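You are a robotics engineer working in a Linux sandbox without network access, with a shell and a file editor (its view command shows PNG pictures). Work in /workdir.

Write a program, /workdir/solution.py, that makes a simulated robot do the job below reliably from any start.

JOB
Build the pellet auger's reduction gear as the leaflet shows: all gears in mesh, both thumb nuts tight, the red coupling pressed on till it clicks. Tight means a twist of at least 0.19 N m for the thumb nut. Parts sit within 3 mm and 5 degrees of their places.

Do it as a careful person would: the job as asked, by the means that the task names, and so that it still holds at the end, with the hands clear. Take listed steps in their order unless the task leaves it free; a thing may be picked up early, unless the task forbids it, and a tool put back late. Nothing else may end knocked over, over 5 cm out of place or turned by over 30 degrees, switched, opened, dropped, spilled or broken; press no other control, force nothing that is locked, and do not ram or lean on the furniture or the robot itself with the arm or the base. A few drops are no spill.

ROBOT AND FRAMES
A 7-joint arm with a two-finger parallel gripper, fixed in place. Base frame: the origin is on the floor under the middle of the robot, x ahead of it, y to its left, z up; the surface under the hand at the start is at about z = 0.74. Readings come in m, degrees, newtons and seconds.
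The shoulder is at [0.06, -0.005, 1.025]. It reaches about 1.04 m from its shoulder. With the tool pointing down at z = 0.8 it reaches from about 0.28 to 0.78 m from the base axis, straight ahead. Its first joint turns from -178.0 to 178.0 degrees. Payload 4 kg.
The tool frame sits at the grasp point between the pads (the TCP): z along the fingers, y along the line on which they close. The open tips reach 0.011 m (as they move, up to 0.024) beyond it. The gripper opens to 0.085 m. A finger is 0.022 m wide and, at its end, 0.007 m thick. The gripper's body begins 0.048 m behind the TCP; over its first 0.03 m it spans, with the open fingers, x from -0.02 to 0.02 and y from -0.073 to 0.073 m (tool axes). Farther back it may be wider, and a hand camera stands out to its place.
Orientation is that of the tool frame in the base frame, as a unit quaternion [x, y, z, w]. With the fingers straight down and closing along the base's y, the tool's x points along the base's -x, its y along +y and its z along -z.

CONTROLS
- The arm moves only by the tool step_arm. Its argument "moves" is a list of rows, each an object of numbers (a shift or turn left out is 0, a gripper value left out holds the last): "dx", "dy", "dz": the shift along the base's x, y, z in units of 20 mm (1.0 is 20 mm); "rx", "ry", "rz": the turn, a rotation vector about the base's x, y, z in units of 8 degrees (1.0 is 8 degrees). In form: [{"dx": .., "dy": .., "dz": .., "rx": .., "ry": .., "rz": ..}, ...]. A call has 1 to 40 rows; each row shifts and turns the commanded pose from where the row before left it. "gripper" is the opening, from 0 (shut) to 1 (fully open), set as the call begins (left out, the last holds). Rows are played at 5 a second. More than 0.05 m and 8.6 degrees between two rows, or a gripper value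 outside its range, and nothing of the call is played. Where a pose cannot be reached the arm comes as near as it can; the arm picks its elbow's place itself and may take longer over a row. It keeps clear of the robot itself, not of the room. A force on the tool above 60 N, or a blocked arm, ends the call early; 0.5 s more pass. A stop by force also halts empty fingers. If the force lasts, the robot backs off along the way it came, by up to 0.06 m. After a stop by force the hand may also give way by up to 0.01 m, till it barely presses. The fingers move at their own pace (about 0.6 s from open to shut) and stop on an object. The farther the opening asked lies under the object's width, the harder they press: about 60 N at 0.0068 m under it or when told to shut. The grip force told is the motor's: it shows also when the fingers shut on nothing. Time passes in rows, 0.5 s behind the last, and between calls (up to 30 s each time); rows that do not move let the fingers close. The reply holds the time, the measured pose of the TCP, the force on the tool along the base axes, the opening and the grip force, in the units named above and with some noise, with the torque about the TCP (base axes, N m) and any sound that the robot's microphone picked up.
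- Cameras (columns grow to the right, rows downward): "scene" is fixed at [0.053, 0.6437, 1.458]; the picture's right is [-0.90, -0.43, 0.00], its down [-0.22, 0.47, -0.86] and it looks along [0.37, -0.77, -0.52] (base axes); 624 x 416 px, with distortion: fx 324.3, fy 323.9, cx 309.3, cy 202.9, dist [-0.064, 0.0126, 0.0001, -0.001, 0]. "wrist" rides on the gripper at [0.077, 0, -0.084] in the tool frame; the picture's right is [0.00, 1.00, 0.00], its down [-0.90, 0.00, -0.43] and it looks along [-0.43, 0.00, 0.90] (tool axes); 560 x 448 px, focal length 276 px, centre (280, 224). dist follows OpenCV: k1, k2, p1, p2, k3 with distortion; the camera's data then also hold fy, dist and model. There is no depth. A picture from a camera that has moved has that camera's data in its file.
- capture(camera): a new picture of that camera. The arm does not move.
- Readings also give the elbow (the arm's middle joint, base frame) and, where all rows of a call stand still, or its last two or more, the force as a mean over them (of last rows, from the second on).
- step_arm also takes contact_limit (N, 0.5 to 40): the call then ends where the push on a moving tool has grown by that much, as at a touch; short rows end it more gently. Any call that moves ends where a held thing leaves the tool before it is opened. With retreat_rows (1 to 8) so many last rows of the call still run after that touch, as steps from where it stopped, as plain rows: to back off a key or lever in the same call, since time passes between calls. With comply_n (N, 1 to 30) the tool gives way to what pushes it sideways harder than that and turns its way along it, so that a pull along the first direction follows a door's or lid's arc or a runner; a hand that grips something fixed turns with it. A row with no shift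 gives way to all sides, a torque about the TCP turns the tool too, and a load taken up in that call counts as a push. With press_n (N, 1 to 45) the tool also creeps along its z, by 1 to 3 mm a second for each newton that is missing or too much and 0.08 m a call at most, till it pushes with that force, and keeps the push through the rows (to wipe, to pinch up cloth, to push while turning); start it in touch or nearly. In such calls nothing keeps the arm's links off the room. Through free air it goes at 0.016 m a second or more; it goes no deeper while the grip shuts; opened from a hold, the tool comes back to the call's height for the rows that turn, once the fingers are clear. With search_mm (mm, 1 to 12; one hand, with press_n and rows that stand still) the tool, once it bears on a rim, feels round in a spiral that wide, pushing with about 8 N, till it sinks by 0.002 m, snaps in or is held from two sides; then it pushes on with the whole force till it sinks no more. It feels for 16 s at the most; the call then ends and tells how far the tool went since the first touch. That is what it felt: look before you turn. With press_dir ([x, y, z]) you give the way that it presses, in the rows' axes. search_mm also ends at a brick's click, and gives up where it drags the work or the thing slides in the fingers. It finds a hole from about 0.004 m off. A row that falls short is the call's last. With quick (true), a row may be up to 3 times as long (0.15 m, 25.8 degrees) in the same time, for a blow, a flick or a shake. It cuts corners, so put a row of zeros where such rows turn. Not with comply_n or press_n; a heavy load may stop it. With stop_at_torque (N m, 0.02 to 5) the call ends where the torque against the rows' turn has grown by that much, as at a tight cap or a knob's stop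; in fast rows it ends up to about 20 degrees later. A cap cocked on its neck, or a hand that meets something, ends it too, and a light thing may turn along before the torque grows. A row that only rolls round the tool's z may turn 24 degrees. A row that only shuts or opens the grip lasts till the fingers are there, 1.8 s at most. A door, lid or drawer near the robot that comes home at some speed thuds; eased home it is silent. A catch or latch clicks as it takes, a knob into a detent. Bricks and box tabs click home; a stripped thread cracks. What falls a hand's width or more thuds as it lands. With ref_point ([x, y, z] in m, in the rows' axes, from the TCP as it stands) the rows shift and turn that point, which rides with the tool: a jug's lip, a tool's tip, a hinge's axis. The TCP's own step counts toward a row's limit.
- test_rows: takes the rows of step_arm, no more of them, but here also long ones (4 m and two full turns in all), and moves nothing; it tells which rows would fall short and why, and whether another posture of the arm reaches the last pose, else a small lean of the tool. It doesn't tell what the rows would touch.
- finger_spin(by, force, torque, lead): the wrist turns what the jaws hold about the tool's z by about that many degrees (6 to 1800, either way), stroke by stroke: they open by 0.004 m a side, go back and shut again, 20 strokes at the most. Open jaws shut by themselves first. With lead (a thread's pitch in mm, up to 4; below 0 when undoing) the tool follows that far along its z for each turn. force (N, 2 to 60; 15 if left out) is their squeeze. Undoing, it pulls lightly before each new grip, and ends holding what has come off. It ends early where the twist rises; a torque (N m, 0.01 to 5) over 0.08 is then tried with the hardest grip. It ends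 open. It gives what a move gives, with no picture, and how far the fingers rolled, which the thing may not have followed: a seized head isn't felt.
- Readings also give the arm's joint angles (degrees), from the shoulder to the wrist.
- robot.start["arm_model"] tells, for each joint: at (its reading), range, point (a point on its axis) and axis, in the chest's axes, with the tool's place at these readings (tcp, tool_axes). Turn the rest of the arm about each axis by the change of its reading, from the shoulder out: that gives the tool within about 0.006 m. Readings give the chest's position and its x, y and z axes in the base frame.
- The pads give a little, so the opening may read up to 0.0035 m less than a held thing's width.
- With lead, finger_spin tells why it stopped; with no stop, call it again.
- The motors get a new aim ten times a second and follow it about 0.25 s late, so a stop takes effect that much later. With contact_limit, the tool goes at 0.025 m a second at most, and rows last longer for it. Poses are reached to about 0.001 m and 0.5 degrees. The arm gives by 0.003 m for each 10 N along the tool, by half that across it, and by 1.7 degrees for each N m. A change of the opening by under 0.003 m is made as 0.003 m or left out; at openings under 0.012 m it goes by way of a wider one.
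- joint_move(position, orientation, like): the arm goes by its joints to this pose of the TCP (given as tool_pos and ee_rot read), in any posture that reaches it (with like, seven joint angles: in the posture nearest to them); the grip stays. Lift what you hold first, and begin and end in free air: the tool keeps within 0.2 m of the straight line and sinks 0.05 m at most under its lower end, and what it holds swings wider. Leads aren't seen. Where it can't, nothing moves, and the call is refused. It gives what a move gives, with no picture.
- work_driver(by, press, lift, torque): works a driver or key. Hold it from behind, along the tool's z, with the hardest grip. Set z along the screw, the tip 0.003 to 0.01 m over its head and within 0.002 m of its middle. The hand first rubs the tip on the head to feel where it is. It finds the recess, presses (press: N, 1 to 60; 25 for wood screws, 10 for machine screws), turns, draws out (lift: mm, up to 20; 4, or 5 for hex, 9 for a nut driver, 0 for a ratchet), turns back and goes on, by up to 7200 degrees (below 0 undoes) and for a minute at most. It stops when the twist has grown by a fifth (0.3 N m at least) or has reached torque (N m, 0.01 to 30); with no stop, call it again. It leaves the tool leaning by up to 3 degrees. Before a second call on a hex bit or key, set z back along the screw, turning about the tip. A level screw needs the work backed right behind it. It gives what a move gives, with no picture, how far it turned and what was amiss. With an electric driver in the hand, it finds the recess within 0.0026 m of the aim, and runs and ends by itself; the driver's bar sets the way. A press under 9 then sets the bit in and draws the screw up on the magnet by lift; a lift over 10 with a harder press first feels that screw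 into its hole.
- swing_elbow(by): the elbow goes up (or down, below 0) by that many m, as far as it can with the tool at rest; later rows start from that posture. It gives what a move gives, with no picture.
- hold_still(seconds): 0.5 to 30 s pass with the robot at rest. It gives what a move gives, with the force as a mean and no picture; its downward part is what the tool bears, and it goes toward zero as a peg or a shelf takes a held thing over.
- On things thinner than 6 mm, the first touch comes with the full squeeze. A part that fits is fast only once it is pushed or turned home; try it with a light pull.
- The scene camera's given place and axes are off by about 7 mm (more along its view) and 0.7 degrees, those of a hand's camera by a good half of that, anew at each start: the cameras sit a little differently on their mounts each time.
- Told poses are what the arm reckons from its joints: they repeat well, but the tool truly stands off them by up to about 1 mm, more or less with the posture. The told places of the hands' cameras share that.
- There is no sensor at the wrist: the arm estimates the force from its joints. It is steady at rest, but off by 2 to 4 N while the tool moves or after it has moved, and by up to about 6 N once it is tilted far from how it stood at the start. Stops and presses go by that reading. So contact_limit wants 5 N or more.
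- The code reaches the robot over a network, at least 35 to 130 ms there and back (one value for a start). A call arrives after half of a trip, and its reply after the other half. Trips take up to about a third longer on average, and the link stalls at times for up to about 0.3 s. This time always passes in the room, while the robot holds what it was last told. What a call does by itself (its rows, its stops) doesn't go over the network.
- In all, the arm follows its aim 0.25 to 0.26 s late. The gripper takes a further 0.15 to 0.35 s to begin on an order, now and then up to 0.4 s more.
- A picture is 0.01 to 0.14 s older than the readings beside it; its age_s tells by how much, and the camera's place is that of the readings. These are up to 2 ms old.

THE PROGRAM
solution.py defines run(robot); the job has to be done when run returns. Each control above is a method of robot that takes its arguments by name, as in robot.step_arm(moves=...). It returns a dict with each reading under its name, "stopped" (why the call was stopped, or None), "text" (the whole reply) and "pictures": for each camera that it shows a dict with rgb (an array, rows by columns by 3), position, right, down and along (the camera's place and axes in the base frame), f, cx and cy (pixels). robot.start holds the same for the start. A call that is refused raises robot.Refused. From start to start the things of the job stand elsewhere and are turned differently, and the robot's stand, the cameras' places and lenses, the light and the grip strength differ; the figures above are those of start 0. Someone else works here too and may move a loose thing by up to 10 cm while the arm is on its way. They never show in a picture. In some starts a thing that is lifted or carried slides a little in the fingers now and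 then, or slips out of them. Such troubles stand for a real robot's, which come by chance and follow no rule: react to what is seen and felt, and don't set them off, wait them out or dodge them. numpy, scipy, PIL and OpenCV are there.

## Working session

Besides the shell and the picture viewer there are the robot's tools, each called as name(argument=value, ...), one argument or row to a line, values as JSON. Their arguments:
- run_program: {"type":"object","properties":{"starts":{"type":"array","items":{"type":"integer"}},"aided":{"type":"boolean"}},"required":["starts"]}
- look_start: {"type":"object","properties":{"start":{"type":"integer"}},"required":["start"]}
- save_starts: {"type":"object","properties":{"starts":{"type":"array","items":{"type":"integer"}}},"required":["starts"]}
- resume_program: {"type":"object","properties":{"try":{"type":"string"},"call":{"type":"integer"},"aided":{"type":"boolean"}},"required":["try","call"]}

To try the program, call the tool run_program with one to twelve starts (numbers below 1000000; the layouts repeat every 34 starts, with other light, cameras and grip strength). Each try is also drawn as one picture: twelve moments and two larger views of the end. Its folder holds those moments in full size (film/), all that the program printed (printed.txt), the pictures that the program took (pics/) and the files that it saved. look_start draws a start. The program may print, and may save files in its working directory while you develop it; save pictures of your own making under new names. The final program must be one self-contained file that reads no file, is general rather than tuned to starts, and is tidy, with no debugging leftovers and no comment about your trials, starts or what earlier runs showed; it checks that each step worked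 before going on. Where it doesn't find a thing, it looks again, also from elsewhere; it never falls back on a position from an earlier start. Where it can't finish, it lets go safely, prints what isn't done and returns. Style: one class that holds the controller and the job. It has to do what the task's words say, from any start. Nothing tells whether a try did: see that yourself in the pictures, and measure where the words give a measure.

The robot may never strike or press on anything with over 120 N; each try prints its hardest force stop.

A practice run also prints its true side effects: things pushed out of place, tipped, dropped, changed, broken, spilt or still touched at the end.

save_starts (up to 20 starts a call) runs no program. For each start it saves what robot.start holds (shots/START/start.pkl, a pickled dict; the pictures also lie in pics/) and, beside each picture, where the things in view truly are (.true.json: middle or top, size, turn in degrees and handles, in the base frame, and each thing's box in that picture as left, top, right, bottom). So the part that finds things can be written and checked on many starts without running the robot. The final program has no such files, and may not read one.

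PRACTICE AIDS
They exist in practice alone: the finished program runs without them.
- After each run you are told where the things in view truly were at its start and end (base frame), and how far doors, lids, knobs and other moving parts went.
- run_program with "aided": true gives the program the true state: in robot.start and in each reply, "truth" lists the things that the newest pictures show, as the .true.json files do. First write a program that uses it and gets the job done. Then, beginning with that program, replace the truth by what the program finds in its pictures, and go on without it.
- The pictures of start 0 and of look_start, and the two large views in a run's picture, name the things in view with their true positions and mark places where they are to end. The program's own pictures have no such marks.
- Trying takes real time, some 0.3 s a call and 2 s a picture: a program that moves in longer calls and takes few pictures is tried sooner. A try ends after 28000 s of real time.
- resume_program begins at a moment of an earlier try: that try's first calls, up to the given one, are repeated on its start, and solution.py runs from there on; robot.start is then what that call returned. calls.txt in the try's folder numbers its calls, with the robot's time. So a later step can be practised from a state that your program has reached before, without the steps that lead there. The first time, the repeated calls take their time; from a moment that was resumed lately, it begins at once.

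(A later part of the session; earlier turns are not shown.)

```bash
cd /workdir && cat src/plan.py
```

```text
# ------------------------------------------------------------------------------------------------
# Planning: where to grip a part, how to bring it to its goal, and the way there
# ------------------------------------------------------------------------------------------------

SHOULDER = np.array([0.06, -0.005, 1.025])
UPPER_ARM, FOREARM, HAND = 0.4208, 0.3143, 0.3095
DOWN = np.diag([1.0, -1.0, -1.0])
# The stretches by which each part can be gripped: from z, to z and width (mm).
GRIPS = {
    'bearing': [(0, 8, 25.6)], 'pin': [(0, 57, 8)], 'short spacer': [(0, 13, 14.8)],
    'long spacer': [(0, 41, 17.6)], 'wheel': [(44, 76, 9.7), (19.5, 44, 13.5), (9, 19.5, 58)],
    'double gear': [(14.5, 25.5, 58), (0, 14.5, 25.6)], 'pinion': [(45, 69.5, 9.7), (31, 45, 25.6)],
    'nut': [(7, 17, 25.4)], 'coupling': [(0, 24, 24.8)], 'plate': [(0, 10, 46)],
}
# The tilts at which a part may be set down. Under 40 degrees it rights itself, a bearing always.
RESTS = {
    'bearing': (0, 15, 30, 45, 60), 'pin': (90,), 'short spacer': (0, 15, 90), 'long spacer': (0, 90),
    'wheel': (0, 50), 'double gear': (0, 15, 45, 80), 'pinion': (0, 90), 'nut': (0, 15, 55, 80),
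    'coupling': (0, 15, 30, 90), 'plate': (0,),
}
SKEWS = sorted(range(-180, 180, 10), key=abs)
ROOM = 0.010


def pose(place, axes):
    return Record(p=np.array(place, float), R=axes)


def raised(tool, by):
    return pose(tool.p + UP * by, tool.R)


def tool_for(goal, held):
    """The tool's pose that brings a part, held so in the tool's frame, to a goal."""
    axes = goal.R @ held.R.T
    return pose(goal.p - axes @ held.p, axes)


def carried(tool, held):
    return thing(held.kind, spread(tool, held.p), tool.R @ held.R)


def pointing(azimuth, tilt):
    """The tool's axes with its camera toward an azimuth, and the fingers tilted that way."""
    return turn('z', azimuth) @ turn('y', -tilt) @ DOWN


def bearing_of(point):
    """How far out a point lies from the arm's first axis, and at which azimuth."""
    away = point - SHOULDER
    return np.hypot(*away[:2]), heading(away)


def posture(tool):
    """The elbow's bend and the wrist's three angles, with the elbow right above the arm."""
    wrist = tool.p - tool.R[:, 2] * HAND - SHOULDER
    reach = np.linalg.norm(wrist)
    bend, dip = np.degrees(np.arccos(np.clip([
        (reach ** 2 - UPPER_ARM ** 2 - FOREARM ** 2) / (2 * UPPER_ARM * FOREARM),
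        (reach ** 2 - UPPER_ARM ** 2 + FOREARM ** 2) / (2 * FOREARM * reach)], -1, 1)))
    axes = (turn('z', heading(wrist)) @ turn('y', angle(wrist, UP) + dip)).T @ tool.R
    swivel = (heading(axes[:, 2]) + 90) % 180 - 90
    axes = turn('z', -swivel) @ axes
    pitch = heading(axes[[2, 0], 2])
    return bend, -swivel, pitch, -heading(turn('y', -pitch) @ -axes[:, 0])


def strain(tool):
    """How awkward a pose is for the arm; infinite if it is out of reach."""
    bend, swivel, pitch, roll = np.abs(posture(tool))
    if not 19 < bend < 143 or pitch > 110 or roll > 150 or angle(tool.R[:, 2], -UP) > 76:
        return np.inf
    return (max(0, 35 - bend) / 25 + max(0, bend - 135) / 16 + max(0, pitch - 95) / 20
            + (roll / 150) ** 2 / 2 + swivel / 90 * max(0.2, 2 - pitch / 20) + angle(tool.R[:, 2], -UP) / 80)


@lru_cache(None)
def hand_points(opening):
    """Points on the hand at an opening (mm); all but the fingers get a margin."""
    boxes = hand_boxes(opening * MM)
    return np.vstack([box_skin(box[:3], box[3:], 0.007) for box in boxes[:-3]]
                     + [box_skin(box[:3] - 0.005, box[3:] + 0.005, 0.012) for box in boxes[-3:]])


def hand_clash(ground, tool, width):
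    """How far the hand would have to rise to open and shut round a part of that width."""
    opening = width + ROOM
    sunk = pose(spread(tool, UP * max(0, finger_reach(width) - finger_reach(opening))), tool.R)
    return clash(ground, spread(sunk, hand_points(round(opening / MM)))) + 0.001


def hold_cost(held, low, high):
    """How poor a hold on the stretch from low to high is; infinite if it is none."""
    reach = finger_reach(held.width)
    if held.kind == 'plate':
        overlap = high - (reach - held.p[2]) / held.R[2, 2] / MM if abs(held.R[2, 2]) > 0.9 else 0
        return abs(held.p[0]) / 0.04 + 2 * (1 - overlap / high) if overlap > 4 else np.inf
    x, _, z = (spread(held, np.linspace(low, high, 30)[:, None] * UP * MM) - UP * reach).T / MM
    overlap = (np.clip(-z / 3, 0, 1) * np.clip((11 - abs(x)) / 2, 0, 1) * (z > -36)).mean() * (high - low)
    x, y, z = spread(held, skin(held.kind)[::3]).T
    pinched = (abs(x) < 0.0125) & (z < reach + 0.001) & (abs(y) > held.width / 2 + 0.001)
    if overlap < 2.5 or pinched.any() or z.min() < -0.03:
        return np.inf
    return 2 * max(0, 1 - overlap / min(high - low - 2, 20))


def grasps(part, skew, grounds):
    """The ways to grip a part with the fingers skew degrees off its axis: cost, tool and hold."""
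    close, wide = grounds
    frame = part.R if part.kind == 'plate' else axes_along(part.R[:, 2])
    turns = product((0, 180), (0, -8, 8, -16, 16)) if part.kind == 'plate' else product(range(0, 360, 15), [0])
    for around, roll in turns:
        seat = frame @ turn('z', around)
        axes = seat @ turn('x', roll) @ pointing(0, skew)
        effort = strain(pose(middle(part) - axes[:, 2] * 0.022, axes)) + abs(roll) / 12
        if effort == np.inf or abs(axes[2, 1]) > 0.45:
            continue
        for rank, (low, high, width) in enumerate(GRIPS[part.kind]):
            tips = [(8 * np.sin(np.radians(skew)), z) for z in np.arange(low + 1, high + 4, 2 + (high - low) // 12)]
            for x, z in tips if part.kind != 'plate' else product((0, -12, 12, -25, 25), (2, 4)):
                tool = pose(part.p + seat @ [x, 0, z] * MM - axes[:, 2] * finger_reach(width * MM), axes)
                lift = max(0, hand_clash(close, tool, width * MM))
                if lift > 0.012:
                    continue
                tool = raised(tool, lift)
                held = Record(kind=part.kind, p=(part.p - tool.p) @ axes * [1, 0, 1], R=pointing(0, skew).T,
                              width=width * MM)
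                cost = effort + 0.3 * rank + hold_cost(held, low, high)
                if cost < np.inf:
                    lever = np.hypot(*(bulk(part) - spread(tool, UP * 0.015))[:2])
                    yield cost + 5 * lever + 0.6 * (hand_clash(wide, tool, held.width) > 0.001), tool, held


def plan_carry(part, goals, pick_grounds, put_grounds, most_skew, fall):
    """The best grip on a part and the goal to bring it to with that grip, or None.

    Goals are poses of the part, with a cost. It may be let go up to fall above its goal.
    """
    ways = [part]
    if part.kind in REVERSIBLE:
        ways.append(thing(part.kind, local(part, 0, 0, height(part.kind) / MM), part.R @ DOWN))
    best = Record(cost=np.inf)
    for skew in [skew for skew in SKEWS if abs(skew) <= most_skew]:
        base_cost, releases, options = abs(skew) / 40, {}, None
        if base_cost >= best.cost:
            break
        for cost, tool, held in sorted((g for way in ways for g in grasps(way, skew, pick_grounds)), key=FIRST):
            if options is None:
                options = sorted(((goal.cost + strain(tool_for(goal, held)), goal) for goal in goals), key=FIRST)
            if not options or base_cost + cost + options[0][0] >= best.cost:
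                break
            key = (*np.round(held.p / MM), held.width)
            if key not in releases:
                releases[key] = best_release(held, options, put_grounds, fall)
            extra, goal, lift = releases[key]
            if base_cost + cost + extra < best.cost:
                best = Record(cost=base_cost + cost + extra, tool=tool, held=held, goal=goal, lift=lift)
    return best if best.cost < np.inf else None


def best_release(held, options, grounds, fall):
    """The cost, the goal and the height over it at which the hand has room to let a part go."""
    best = (np.inf, None, 0)
    for cost, goal in options:
        if cost >= best[0]:
            break
        tool = tool_for(goal, held)
        lift = max(0, hand_clash(grounds[0], tool, held.width) - 0.001)
        if lift <= fall:
            tight = hand_clash(grounds[1], raised(tool, lift), held.width) > 0.003
            best = min(best, (cost + lift / fall + 0.4 * tight, goal, lift), key=FIRST)
    return best


def rest_goals(part, ground, inside):
    """Poses in which a part could be set down on a free spot, inside a region."""
    step = cv2.morphologyEx(ground.floor, cv2.MORPH_GRADIENT, np.ones((3, 3))) > 0.002
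    free = inside & ~step & (ground.top < ground.floor + 0.002)
    room = cv2.distanceTransform(free.astype('u1'), cv2.DIST_L2, 5) * ground.step
    places = ground.corner + np.indices(room.shape).T * ground.step
    worth = (np.minimum(room, 0.07) - 0.1 * abs(np.linalg.norm(places - SHOULDER[:2], axis=2) - 0.5)
             - 0.04 * np.linalg.norm(places - part.p[:2], axis=2))
    worth[room < half_size(part.kind)[1] + 0.008] = -9
    tilt_now, goals = angle(part.R[:, 2], UP), []
    for _ in range(30 if part.kind == 'plate' else 4):
        _, best, _, (u, v) = cv2.minMaxLoc(worth)
        if best == -9:
            break
        cv2.circle(worth, (u, v), 10 if part.kind == 'plate' else 30, -9, -1)
        for around, tilt in product(range(0, 360, 15), {s * t for t in RESTS[part.kind] for s in (-1, 1)}):
            goal = thing(part.kind, [0, 0, 0], turn('z', around) @ turn('y', tilt))
            goal.p += np.r_[places[v, u], 0] - bulk(goal)
            points = spread(goal, skin(part.kind)[::7])
            lift = ground.floor[v, u] - points[:, 2].min()
            if inside[cell(ground, points)].all() and clash(ground, points) < lift + 0.001:
                stays_tilted = abs(tilt) > 40 and part.kind != 'bearing'
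                outward = goal.R[:2, 2] @ unit(places[v, u] - SHOULDER[:2])
                goal.p[2] += lift
                goal.cost = (abs(tilt) / 30 - 20 * best
                             + stays_tilted * (2 + outward + 2 * (abs(tilt) > tilt_now - 20)))
                goals.append(goal)
    return goals


def arc_form(tool, twist):
    """A pose as distance, azimuth, height, lean (two angles) and the roll nearest to twist."""
    out, azimuth = bearing_of(tool.p)
    axes = turn('z', -azimuth) @ tool.R
    lean = Rotation.align_vectors(axes[:, 2], -UP)[0]
    roll = (heading(lean.inv().apply(axes[:, 0])) - twist + 180) % 360 - 180 + twist
    return np.array([out, azimuth, tool.p[2], *lean.as_rotvec(degrees=True)[:2], roll])


def route(start, twist, goal, points, ground):
    """Poses from start to goal: up, round the arm's first axis clear of the ground, and down.

    twist is how far the wrist is wound at the start; points are what moves with the tool.
    """
    _, swivel, _, roll = posture(goal)
    a, b = arc_form(start, twist), arc_form(goal, swivel + roll)
    sweep = np.radians(abs(b[1] - a[1])) * 0.6
    count = int(max(np.linalg.norm(goal.p - start.p) / 0.03, sweep / 0.03,
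                    (abs(b[1] + b[5] - a[1] - a[5]) + np.linalg.norm((b - a)[3:5])) / 7.5)) + 1
    poses = []
    for share in np.linspace(0, 1, count + 1):
        out, azimuth, z, lean_x, lean_y, roll = a + (b - a) * share
        out = min(out, max(0.6, a[0] - sweep * share, b[0] - sweep * (1 - share)))
        axes = Rotation.from_rotvec([lean_x, lean_y, 0], degrees=True).as_matrix() @ pointing(roll, 0)
        poses.append(pose(SHOULDER * [1, 1, 0] + turn('z', azimuth) @ [out, 0, z], turn('z', azimuth) @ axes))
    levels = [tool.p[2] + max(0, clash(ground, spread(tool, points)) + 0.012) for tool in poses]
    levels = ndimage.maximum_filter1d(levels, 3)
    levels = np.minimum(np.maximum.accumulate(levels), np.maximum.accumulate(levels[::-1])[::-1])
    return [raised(tool, level - tool.p[2]) for tool, level in zip(poses, levels)] + [goal]
```

```bash
cd /workdir && sed -n 306,335p src/job.py; cat tr.sh; cat dv.py; cat lw.py; cat tmp/h3.py; nproc; free -g
```

```text
            place_view(view, self.mount)

    def inspect(self, part):
        """Looks closely at a part and its neighbours; gives the part as it lies now, or None."""
        centre = middle(part)
        if part.kind == 'plate':
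            views = self.look_at(centre, 0.17, ((0, -0.1), (0.05, 0), (0, 0.1)))
            near = [other for other in self.loose if np.linalg.norm(middle(other) - centre) < 0.15]
        else:
            views = self.look_at(centre)
            near = [other for other in self.loose if np.linalg.norm(middle(other) - centre) < 0.06
                    and other.kind != 'plate']
        self.forget(near)
        for holder in self.fixtures:
            if holder.kind == 'pin holder' and any(
                    other.kind == 'pin' and np.linalg.norm(other.p - holder.p) < 0.006 for other in near):
                self.loose += find_pin(holder, views)
        self.find_missing(views, patch(centre, 0.2 if part.kind == 'plate' else 0.13, 0.002, self.leaflet),
                          [other for other in near if other.kind != 'plate'])
        again = [other for other in self.loose if other.kind == part.kind
                 and np.linalg.norm(middle(other) - centre) < 0.03]
        if not again:
            self.phantoms.append(centre)
        return min(again, key=lambda other: np.linalg.norm(middle(other) - centre), default=None)

    def search_near(self, point):
        """Looks from higher up at everything round a point."""
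        point = np.r_[point[:2], TABLE + 0.02]
        views = self.look_at(point, 0.2, ((-0.05, -0.12), (0.06, -0.04), (-0.05, 0.04), (0.06, 0.12)))
        area = patch(point, 0.26, 0.003, self.leaflet)
#!/bin/bash
# tr.sh RUN START [from to] : compact trace
f=$(ls -d /workdir/runs/$(printf %03d $((10#$1)))_start$2)/trace.txt
awk -v a=${3:-0} -v b=${4:-99999} '$1>=a && $1<=b' $f | grep -v "look v" | sed -E 's/ q\[[-0-9 ]+\] / /; s/step_ moves: /m/; s/stopped in row ([0-9]+): the force on the tool changed by as much as was asked.*/TOUCH\1/; s/contact_limit/cl/; s/gripper/g/; s/\[ +/[/g; s/ +\]/]/g; s/([0-9.]) +([-0-9])/\1 \2/g; s/([^0-9])0\.([0-9])/\1.\2/g' | cut -c1-${W:-260}
from gear import *
from mos import load,mosaic,rundir
import time,pickle
np.set_printoptions(precision=2,suppress=True,linewidth=170)
NAME={'gear base':'base','sealed bearing':'bearing','axle pin':'pin','double gear':'double gear','short spacer':'short spacer','long spacer':'long spacer','brass gear wheel':'wheel','motor pinion':'pinion','bearing plate':'plate','thumb nut':'nut','drive coupling':'coupling','parts board':'board'}
STARTS=(0,3,5,9,12,16,21,24,28,33)
def draw(view,items,sc=2,crop=None,col=(0,255,255)):
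    im=cv2.resize(view.rgb,None,fx=sc,fy=sc,interpolation=cv2.INTER_CUBIC)
    for it in items:
        for p in pieces_of(it):
            rows=outline(p.kind,(view.eye-p.p)@p.R,1.5); u,v,z=project(view,p.p+rows[:,:3]@p.R.T)
            for a,b in zip((u+.5)*sc-.5,(v+.5)*sc-.5):
                if 0<=a<im.shape[1]-1 and 0<=b<im.shape[0]-1: im[int(b):int(b)+2,int(a):int(a)+2]=col
    if crop is not None:
        P,h=crop; u,v,z=project(view,P); H=int(h*sc); im=cv2.copyMakeBorder(im,H,H,H,H,0); u=int(np.clip(u,0,559)*sc); v=int(np.clip(v,0,ROWS-1)*sc); im=im[v:v+2*H,u:u+2*H].copy()
    return im
def tool_of(r): return Record(p=np.array(r['tool_pos']),R=Rotation.from_quat(r['ee_rot']).as_matrix())
def mk(r,mount):
    v=make_view(r['pictures']['wrist'],tool_of(r),r['gripper_width'],mount); v.tool=tool_of(r); return v
def near_views(V,p,n=5): return sorted([v for v in V if in_sight(v,p)],key=lambda v:np.linalg.norm(v.eye-p))[:n]
def views(s,idx=None):
    L=load(f'9_{s}'); mount,b=pickle.load(open('/workdir/tmp/cal.pkl','rb'))[s]
    V=[]
    for i,r in enumerate(L):
        if i and (idx is None or i in idx):
            v=mk(r,mount); v.truth=r['truth']; v.tag=r['tag']; v.i=i; V.append(v)
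    return V,b,L
def ortho(V,org,R,w,h,res,mode='best'):
    x,y=np.meshgrid(np.arange(-w/2,w/2,res),np.arange(h/2,-h/2,-res)); P=org+x[...,None]*R[:,0]+y[...,None]*R[:,1]
    out=np.zeros(P.shape,np.uint8); best=np.full(x.shape,-1.)
    for v in V:
        u,w_,z=project(v,P); im=cv2.remap(v.rgb,u.astype('f4'),w_.astype('f4'),cv2.INTER_CUBIC)
        q=np.where(in_sight(v,P),unit(v.eye-P)[...,2],-1); m=q>best; out[m]=im[m]; best[m]=q[m]
    return out
def runviews(run,start,idx=None):
    """views of a job run, by number; each with .state, .tool, .truth"""
    f=open(f'/workdir/runs/{run:03d}_start{start}/views.pkl','rb'); V={}
    while True:
        try: d=pickle.load(f)
        except Exception: break
        if idx is None or d['n'] in idx:
            v=make_view(d['picture'],d['tool'],d['opening'],d['state']['mount']); v.__dict__.update(n=d['n'],t=d['t'],tool=d['tool'],opening=d['opening'],state=d['state'],truth=d['truth']); V[d['n']]=v
    return V
def sheet(ims,cols,path='/workdir/tmp/a.png',labels=None):
    h=max(i.shape[0] for i in ims); w=max(i.shape[1] for i in ims); rows=-(-len(ims)//cols); out=np.zeros((rows*h,cols*w,3),np.uint8)
    for k,i in enumerate(ims):
        i=i.copy()
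        if labels: cv2.putText(i,str(labels[k]),(3,14),0,.5,(255,255,0),1)
        out[k//cols*h:k//cols*h+i.shape[0],k%cols*w:k%cols*w+i.shape[1]]=i
    cv2.imwrite(path,out[...,::-1])
import sys,re
# lw.py RUN starts [all]: per step, what happened in lower
for s in sys.argv[2].split(','):
    o=[];on=0;k=''
    for l in open(f'/workdir/runs/{int(sys.argv[1]):03d}_start{s}/trace.txt'):
        w=l.split()
        if len(w)<2: continue
        if w[1]=='fit_part': k=l.split('<')[1].rstrip('>\n')
        if w[1]=='lower' and len(w)==2: on=1;q=[];t=w[0]
        elif w[1]=='lower':
            on=0
            if len(q)>1 or len(sys.argv)>3: o.append(f'{t} {k}: '+' '.join(q)+' '+w[3][0])
        elif on and w[1][0]=='.':
            L=re.search(r' L(-?[\d.]+)',l); q.append(('S' if 'search_mm' in l else 'C' if 'comply' in l else 't' if 'contact_limit' in l else 'w')+(L.group(1) if L else '?'))
    print('==',s); print('\n'.join(x[:170] for x in o))
import sys; sys.path.insert(0,'/workdir')
from dv import *
H=pickle.load(open('tmp/held.pkl','rb')); E={}; t0=time.time(); n=0
for k,seq in H.items():
    for q in seq:
        h=h0=q[0]['state']['held']; o=[]
        for i,d in enumerate(q[:3]):
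            v=make_view(d['picture'],d['tool'],d['opening'],d['state']['mount'])
            if i==0: h.imprint=imprint(h,v,d['tool']); continue
            h=fit_held(h,v,d['tool']); n+=1
            tr=(d['true']-q[0]['true'])*1e3 if d['true'] is not None and q[0]['true'] is not None else np.zeros(3)
            o.append(np.r_[(middle(h)-middle(h0))[[0,2]]*1e3,angle(h.R[:,2],h0.R[:,2]),h.match,tr[[0,2]]])
        if not o: continue
        o=np.array(o); E.setdefault(h.kind,[]).extend(o[:,3])
        if abs(o[:,:3]).max()>.1 or abs(o[:,4:]).max()>1.8: print(k[1],q[0]['n'],h.kind,' '.join('(%.1f %.1f a%.0f m%.2f | %.1f %.1f)'%tuple(x) for x in o))
for k,e in E.items(): print(k,len(e),np.percentile(e,[0,10,50]))
print((time.time()-t0)/n)
2
               total        used        free      shared  buff/cache   available
Mem:               3           0           3           0           0           3
Swap:              0           0           0
```

```bash
cd /workdir && ls runs | tail -12; python3 lw.py 023 4,6,7,9,3,13 | cut -c1-220 | head -100
```

```text
019_start2
020_start0
021_start3
021_start9
022_start3
022_start9
023_start13
023_start3
023_start4
023_start6
023_start7
023_start9
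== 4
171.2 pin 19.2 6: t14.8 S6.6 T
249.3 bearing -57.5 11: t16.0 S14.2 T
299.5 bearing 57.5 11: t15.0 S12.4 T
361.7 short spacer 19.2 16: t59.5 C59.2 t59.2 C59.2 t58.7 C58.4 t56.8 C35.8 t14.7 T
453.5 short spacer 19.2 16: t60.6 S60.4 t60.0 C59.8 t59.4 C59.0 t58.6 C38.9 t15.1 T
562.7 wheel -57.5 10.5: t16.5 S15.3 t15.0 w16.3 t14.9 w15.7 t14.9 C14.8 t14.8 w15.5 t14.7 w15.2 F
601.0 wheel -57.5 10.5: t22.9 S14.5 t14.5 w14.7 t14.4 w15.1 t14.4 C14.3 t14.7 w15.0 t14.3 w15.2 F
627.0 wheel -57.5 10.5: t14.4 w14.8 t14.4 w15.7 t14.3 w14.9 t14.2 C13.9 t13.9 w14.6 t14.2 w15.2 F
754.7 short spacer -19.2 43: t51.1 C45.1 t42.9 T
789.2 double gear 19.2 29: t41.1 w41.5 t30.3 T
821.8 long spacer -111 16: t77.3 S15.6 t15.6 T
893.2 long spacer 111 16: t79.5 S16.7 T
934.2 pinion 57.5 11.5: t14.3 w15.2 t14.2 w14.4 t14.2 w15.3 t14.2 C14.2 t14.1 w14.1 t14.0 w14.7 F
956.2 pinion 57.5 11.5: t13.9 w14.4 t13.6 w13.6 t13.6 w14.8 t13.6 C13.6 t13.4 w13.9 t13.5 w13.5 T
== 6
130.9 pin -19.2 6: t17.5 S7.5 t7.5 C7.5 t7.5 C7.6 t7.6 C7.6 t7.6 C7.6 t7.6 C7.6 T
181.1 pin 19.2 6: t16.5 S6.5 T
261.6 bearing 57.5 11: t15.4 S14.0 T
314.2 short spacer 19.2 16: t59.7 C59.4 t59.5 C59.1 t58.6 C58.6 t58.6 C58.4 t58.6 C58.5 t58.7 C58.6 F
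340.6 short spacer 19.2 16: t58.4 C58.3 t58.5 C58.2 t58.0 C57.8 t29.3 C13.5 t13.2 T
404.1 short spacer 19.2 16: t64.8 S58.9 t58.8 C58.6 t58.8 C58.6 t58.6 C58.3 t58.5 C58.1 t58.3 C57.9 T
515.4 double gear -19.2 16: t17.7 w18.5 t17.8 w19.0 t17.5 T
585.5 short spacer -19.2 43: t44.8 C44.8 t44.8 C44.8 t44.8 C44.8 t45.2 C44.9 t45.0 C44.9 t44.9 C44.8 T
671.2 long spacer -111 16: t76.6 S13.5 t14.4 T
747.1 pinion 57.5 11.5: t22.2 w22.6 t21.9 w22.6 t22.0 w22.5 t21.9 C21.2 t21.1 F
765.3 pinion 57.5 11.5: t22.1 w23.1 t22.2 w22.4 t22.0 w22.4 t21.9 C20.8 t21.1 F
== 7
172.2 pin 19.2 6: t7.7 C7.7 t7.7 C7.7 t7.7 C7.7 t7.7 C7.7 t7.7 C7.7 t7.7 C7.7 T
225.1 bearing -57.5 11: t15.8 S13.5 T
293.9 bearing 57.5 11: t15.2 S13.3 T
388.7 wheel -57.5 10.5: t17.0 S15.6 t15.6 w15.8 t16.2 w16.8 t16.1 C15.8 t15.7 w15.9 t16.1 w16.7 F
427.4 wheel -57.5 10.5: t16.2 w16.9 t16.2 w16.7 t15.8 w17.4 t15.9 C15.7 t15.6 w15.7 t15.8 w17.4 F
450.3 wheel -57.5 10.5: t15.9 w16.8 t15.7 w17.1 t15.8 w16.3 t15.7 C15.5 t15.6 w15.8 t15.8 w16.5 F
577.2 short spacer -19.2 43: t52.3 C45.9 t42.4 T
611.4 double gear 19.2 29: t41.5 w42.1 t41.6 w42.2 t30.3 T
649.1 long spacer -111 16: t17.6 C17.6 t17.6 C17.6 t17.6 C17.6 t17.6 C17.6 t17.6 C17.6 t17.6 C17.6 T
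== 9
248.2 bearing 57.5 11: t14.9 S13.8 T
309.4 short spacer 19.2 16: t53.0 C40.1 t16.4 T
379.4 double gear -19.2 16: t28.5 w29.1 t28.4 w29.2 t16.4 T
458.0 double gear 19.2 29: t40.6 w41.0 t29.6 T
490.2 long spacer -111 16: t64.4 C59.1 t15.7 T
== 3
174.8 pin 19.2 6: t16.9 S6.9 T
260.4 bearing 57.5 11: t15.0 S13.1 T
425.9 double gear -19.2 16: t18.4 w18.8 t18.4 w18.7 t18.2 w19.2 t18.2 C18.1 t18.1 w18.1 t18.1 w19.1 T
584.9 long spacer -111 16: t64.8 C43.8 t16.3 T
625.2 long spacer 111 16: t64.2 C45.2 t16.1 T
660.7 pinion 57.5 11.5: t21.9 w22.3 t21.9 w22.4 t21.8 w22.1 t21.8 C21.0 t21.3 F
== 13
250.8 bearing 57.5 11: t15.4 S13.1 T
305.2 short spacer 19.2 16: t59.3 C59.2 t58.5 C58.1 t57.7 C35.2 t19.1 C12.0 T
496.6 double gear 19.2 29: t40.6 w41.9 t30.0 T
529.2 long spacer -111 16: t77.5 S16.1 t16.1 T
603.3 pinion 57.5 11.5: t22.1 w22.5 t22.3 w22.8 t22.2 w22.5 t22.1 C20.9 t21.6 w22.1 t21.6 w22.2 F
```

```bash
cd /workdir && W=190 ./tr.sh 23 6 295 440 | grep -v "^.*plan" | cut -c1-190 | head -90
```

```text
 297.2   .195 m10, g: 1 p[.2664 .3972 .8615] e[.4 -.2 .3] .2 F[-.7 -1.4 -1.8] w.0851 
 297.2   find_parts [short spacer] -> [<short spacer [.3269 .3796 .7411] t6 m.48 q2.00>]
 297.2  inspect -> <short spacer [.3269 .3796 .7411] t6 m.48 q2.00>
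 297.2  pick <short spacer [.3269 .3796 .7411] t6 m.48 q2.00>
 300.8   .197 m8, g: .29 p[.3285 .3812 .7968] e[-.1 -.1 .4] .4 F[-.2 .8 -1.] w.0253 
 301.6   .199 m1 p[.3292 .3813 .7923] e[.3 -0. -.1] .3 F[.2 -.5 -.9] w.0253 
 303.3   .200 m6, cl: 8 p[.329 .3818 .7673] e[.1 .5 .9] .2 F[.3 -.4 0.] w.0253 
 304.3   .201 m2 p[.3292 .3815 .7672] e[.3 .2 .8] .4 F[.1 -.5 -.3] w.0253 
 305.4   .202 m1, g: .0 p[.3293 .3815 .7671] F[.1 -.4 -.2] w.0147 
 307.0   .203 m5 p[.3288 .3812 .7866] e[-.3 -.2 -.2] .2 L20.4 F[.7 .1 -1.2] w.0147 
 308.1   .204 m3 p[.3287 .381 .8117] e[-.3 -.3 -0.] .2 L45.5 F[.5 -.7 -.8] w.0147 
 308.1   fit_held v56 -> <held short spacer [-3.9 -.5 30.9] a-.0 m.59>
 308.1  line_up 
 311.3   .206 m12 p[.4187 .4554 .8555] e[-.1 .4 -.4] .3 L84.6 F[-.7 .5 -1.] w.0147 
 311.3   fit_held v57 -> <held short spacer [-3.7 -.6 31.] a-.0 m.57>
 311.3   check_base [v57] -> True <base [.4046 .4629 .74] t0 y-38.8 m.54>
 312.8   .208 m4 p[.4197 .455 .8411] e[-0. .5 .1] .3 L70.1 F[-.4 1. -.2] w.0147 
 312.8   fit_held v58 -> <held short spacer [-3.6 -.3 31.] a-.0 m.53>
 312.8   check_base [v58] -> True <base [.4054 .4622 .74] t0 y-38.9 m.58>
 314.2   .210 m3 p[.4204 .4539 .837] e[.1 .2 0.] .4 L66.0 F[-.8 .5 -.6] w.0147 
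 314.2  lower 
 315.9   .211 m21, cl: 6 p[.4207 .4545 .8307] e[.4 .7 45.3] .0 L59.7 F[-1.5 .1 .2] w.0147 TOUCH6
 318.0   .212 m8, press_n: 9, comply_n: 2 p[.4214 .4546 .8303] L59.4 F[-.6 .1 7.7] w.0147 
 319.2   .213 m18, cl: 6 p[.4219 .4537 .8304] e[.5 -.9 45.] .3 L59.5 F[-.3 -.1 -.7] w.0147 TOUCH3
 321.3   .214 m8, press_n: 9, comply_n: 2 p[.4218 .4545 .83] L59.1 F[-.3 -1.1 7.6] w.0147 
 322.6   .215 m18, cl: 6 p[.4213 .4546 .8295] e[-.5 .1 44.1] .8 L58.6 F[-.4 .5 -.4] w.0147 TOUCH4
 324.8   .216 m8, press_n: 9, comply_n: 2 p[.421 .4557 .8295] L58.6 F[-.4 .2 8.2] w.0147 
 326.0   .217 m18, cl: 6 p[.4211 .4547 .8295] e[.1 -1. 44.1] .0 L58.6 F[.8 -.4 -.2] w.0147 TOUCH3
 328.1   .218 m8, press_n: 9, comply_n: 2 p[.4207 .4544 .8293] L58.4 F[.2 -.6 8.1] w.0147 
 329.4   .219 m18, cl: 6 p[.4208 .4549 .8295] e[.1 .5 44.1] .3 L58.6 F[-.7 .1 -.2] w.0147 TOUCH4
 331.5   .220 m8, press_n: 9, comply_n: 2 p[.4208 .4551 .8294] L58.5 F[-1.8 -.4 8.] w.0147 
 332.8   .221 m18, cl: 6 p[.4217 .4564 .8296] e[.9 1.3 44.2] .3 L58.7 F[-.9 -1.4 -.8] w.0147 TOUCH4
 335.0   .222 m8, press_n: 9, comply_n: 2 p[.4229 .4579 .8295] L58.6 F[-1.1 -1.5 8.1] w.0147 
 335.0  lower -> False
 336.1  .223 m3 p[.4219 .4563 .837] e[-1. -1.6 -6.9] .3 L66.1 F[-.8 -.8 -2.1] w.0147 
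 336.1  line_up 
 337.7   .224 m5 p[.4201 .4538 .8555] e[-.2 .1 -.5] .5 L84.6 F[.1 .2 -1.7] w.0147 
 337.7   fit_held v59 -> <held short spacer [-4. -.3 31.] a-.0 m.53>
 337.7   check_base [v59] -> True <base [.4051 .4623 .74] t0 y-38.8 m.59>
 339.2   .226 m4 p[.4196 .4545 .8413] e[-.3 .2 .3] .6 L70.3 F[.8 -.6 -2.] w.0147 
 339.2   fit_held v60 -> <held short spacer [-4. -.2 31.] a.0 m.51>
 339.2   check_base [v60] -> True <base [.4055 .4625 .74] t0 y-38.7 m.58>
 340.6   .228 m3 p[.42 .4547 .8372] e[-.3 .2 .2] .1 L66.2 F[-.7 -.2 -1.6] w.0147 
 340.6  lower 
 342.3   .229 m21, cl: 6 p[.4207 .4553 .8294] e[.5 .8 44.1] .0 L58.4 F[-1.2 -.6 -.4] w.0147 TOUCH6
 344.5   .230 m8, press_n: 9, comply_n: 2 p[.4211 .4573 .8293] L58.3 F[-.8 -0. 8.2] w.0147 
 345.8   .231 m18, cl: 6 p[.4211 .4579 .8295] e[0. .6 44.] .0 L58.5 F[-.7 .4 .6] w.0147 TOUCH4
 347.9   .232 m8, press_n: 9, comply_n: 2 p[.4216 .4595 .8292] L58.2 F[-.8 .2 7.8] w.0147 
 349.2   .233 m18, cl: 6 p[.4214 .4593 .8289] e[-.2 -.2 43.4] .3 L58.0 F[-1. -.8 .8] w.0147 TOUCH4
 351.4   .234 m8, press_n: 9, comply_n: 2 p[.4221 .4592 .8287] L57.8 F[-.8 -.2 7.5] w.0147 
 354.2   .235 m18, cl: 6 p[.4218 .4603 .8002] e[-.3 1.1 14.8] .4 L29.3 F[-.3 3. .2] w.0145 TOUCH11
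 356.4   .236 m8, press_n: 9, comply_n: 2 p[.4221 .4624 .7845] L13.5 F[1. 2.9 1.8] w.0145 
 357.1   .237 m1, cl: 6 p[.4222 .4624 .7842] e[.1 0. -1.3] .2 L13.2 F[1.4 1.7 1.4] w.0145 
 357.1  lower -> True
 358.6  .238 m1, g: .26 p[.4224 .461 .7854] F[0. -.5 -0.] w.0223 
 358.6  seen_height 
 360.5   .239 m7 p[.4226 .4611 .839] e[.2 .1 -.7] .0 F[-.1 0. -1.5] w.0223 
 361.7   .240 m1, g: .59 p[.4226 .4611 .839] F[-.1 .1 -1.7] w.0504 
 361.7   check_base [v61] -> True <base [.4053 .4625 .74] t0 y-38.7 m.57>
 361.7   find_on_axis [v61] -> <short spacer [.4202 .4505 .7984] t0 m.22>
 364.6   .242 m11, g: 1 p[.3563 .466 .8821] e[-.1 -.5 -.2] .4 F[-.4 -.8 -1.3] w.0851 
 367.1   .244 m9, g: 1 p[.4504 .3924 .8817] e[-.1 .4 -.6] .4 F[-1.3 -.5 -1.2] w.0851 
 367.1   check_base [v62,v63] -> True <base [.4046 .4627 .74] t0 y-38.9 m.57>
 367.1   find_on_axis [v62,v63] -> <short spacer [.42 .4506 .7558] t0 m.28>
 367.1  !! the short spacer is not seen in its place
 367.1 recover 
 368.2  .246 m1, g: 1 p[.4505 .3923 .8818] F[-1.5 -.5 -1.1] w.0851 
 369.3  .247 m3 p[.4504 .3916 .9219] e[-.1 -.6 -.1] .2 F[-.5 -.5 -.8] w.0851 
 369.3  search_near [.4513 .3933 .8617]
 371.7   .248 m9, g: 1 p[.3912 .5038 .9599] e[-.3 .2 -.1] .3 F[-.4 .8 -1.5] w.0851 
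 374.1   .250 m9, g: 1 p[.3714 .3687 .9594] e[-0. -.4 -.6] .4 F[-.6 -.4 -1.3] w.0851 
 376.6   .252 m9, g: 1 p[.5061 .3913 .9599] e[.5 -.2 -.1] .4 F[.7 .4 -1.7] w.0851 
 379.0   .254 m9, g: 1 p[.4857 .2569 .9596] e[.1 -.1 -.4] .3 F[-.3 .1 -.4] w.0851 
 379.0   check_base [v64,v65,v66,v67] -> True <base [.4048 .463 .74] t0 y-38.8 m.61>
 379.0   find_parts [short spacer] -> [<short spacer [.4213 .4616 .7578] t14 m.51 q1.66>]
 379.0  loose [<plate [.2878 .3374 .7405] t3 y132.5 m.58>,<wheel [.4679 .5554 .7407] t0 m.61 q2.02>,<double gear [.1833 .8354 .7411] t0 m.56 q1.73>,<double gear [.5988 .0291 .7402] t0 m.50 q
 379.0 fit_part <short spacer 19.2 16>
 379.0  inspect <short spacer [.4213 .4616 .7578] t14 m.51 q1.66>
 382.2   .256 m10, g: 1 p[.4508 .4041 .8784] e[-.2 .6 -.3] .3 F[-.3 -1.7 -.6] w.0851 
 384.7   .258 m9, g: 1 p[.356 .477 .8784] e[-0. .2 -.3] .2 F[.1 -1. -1.2] w.0851 
 384.7   find_parts [short spacer] -> [<short spacer [.422 .4619 .7592] t16 m.54 q2.02>]
 384.7  inspect -> <short spacer [.422 .4619 .7592] t16 m.54 q2.02>
 384.7  pick <short spacer [.422 .4619 .7592] t16 m.54 q2.02>
 388.9   .260 m11, g: .29 p[.4216 .4631 .813] e[-.3 .2 -.8] .2 F[-.5 -0. -.5] w.0244 
 389.7   .262 m1 p[.4219 .4636 .81] e[.1 .4 .2] .2 F[-.8 .3 -.5] w.0244 
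 391.4   .263 m6, cl: 8 p[.4216 .4634 .7834] e[-.2 .2 -.4] .3 F[.5 -.2 -.6] w.0244 
 392.4   .264 m2 p[.4218 .4636 .7841] e[-0. .4 .3] .3 F[.4 -.2 -.5] w.0244 
 393.6   .265 m1, g: .0 p[.4217 .4636 .784] F[.4 -.3 -.6] w.0145 
 395.1   .266 m5 p[.4217 .4631 .8041] e[-.1 -.3 .2] .2 L39.2 F[-.2 .4 -1.5] w.0145 
 396.2   .267 m3 p[.4217 .4627 .8294] e[-.1 -.6 .4] .2 L64.5 F[0. 0. -2.] w.0145 
```

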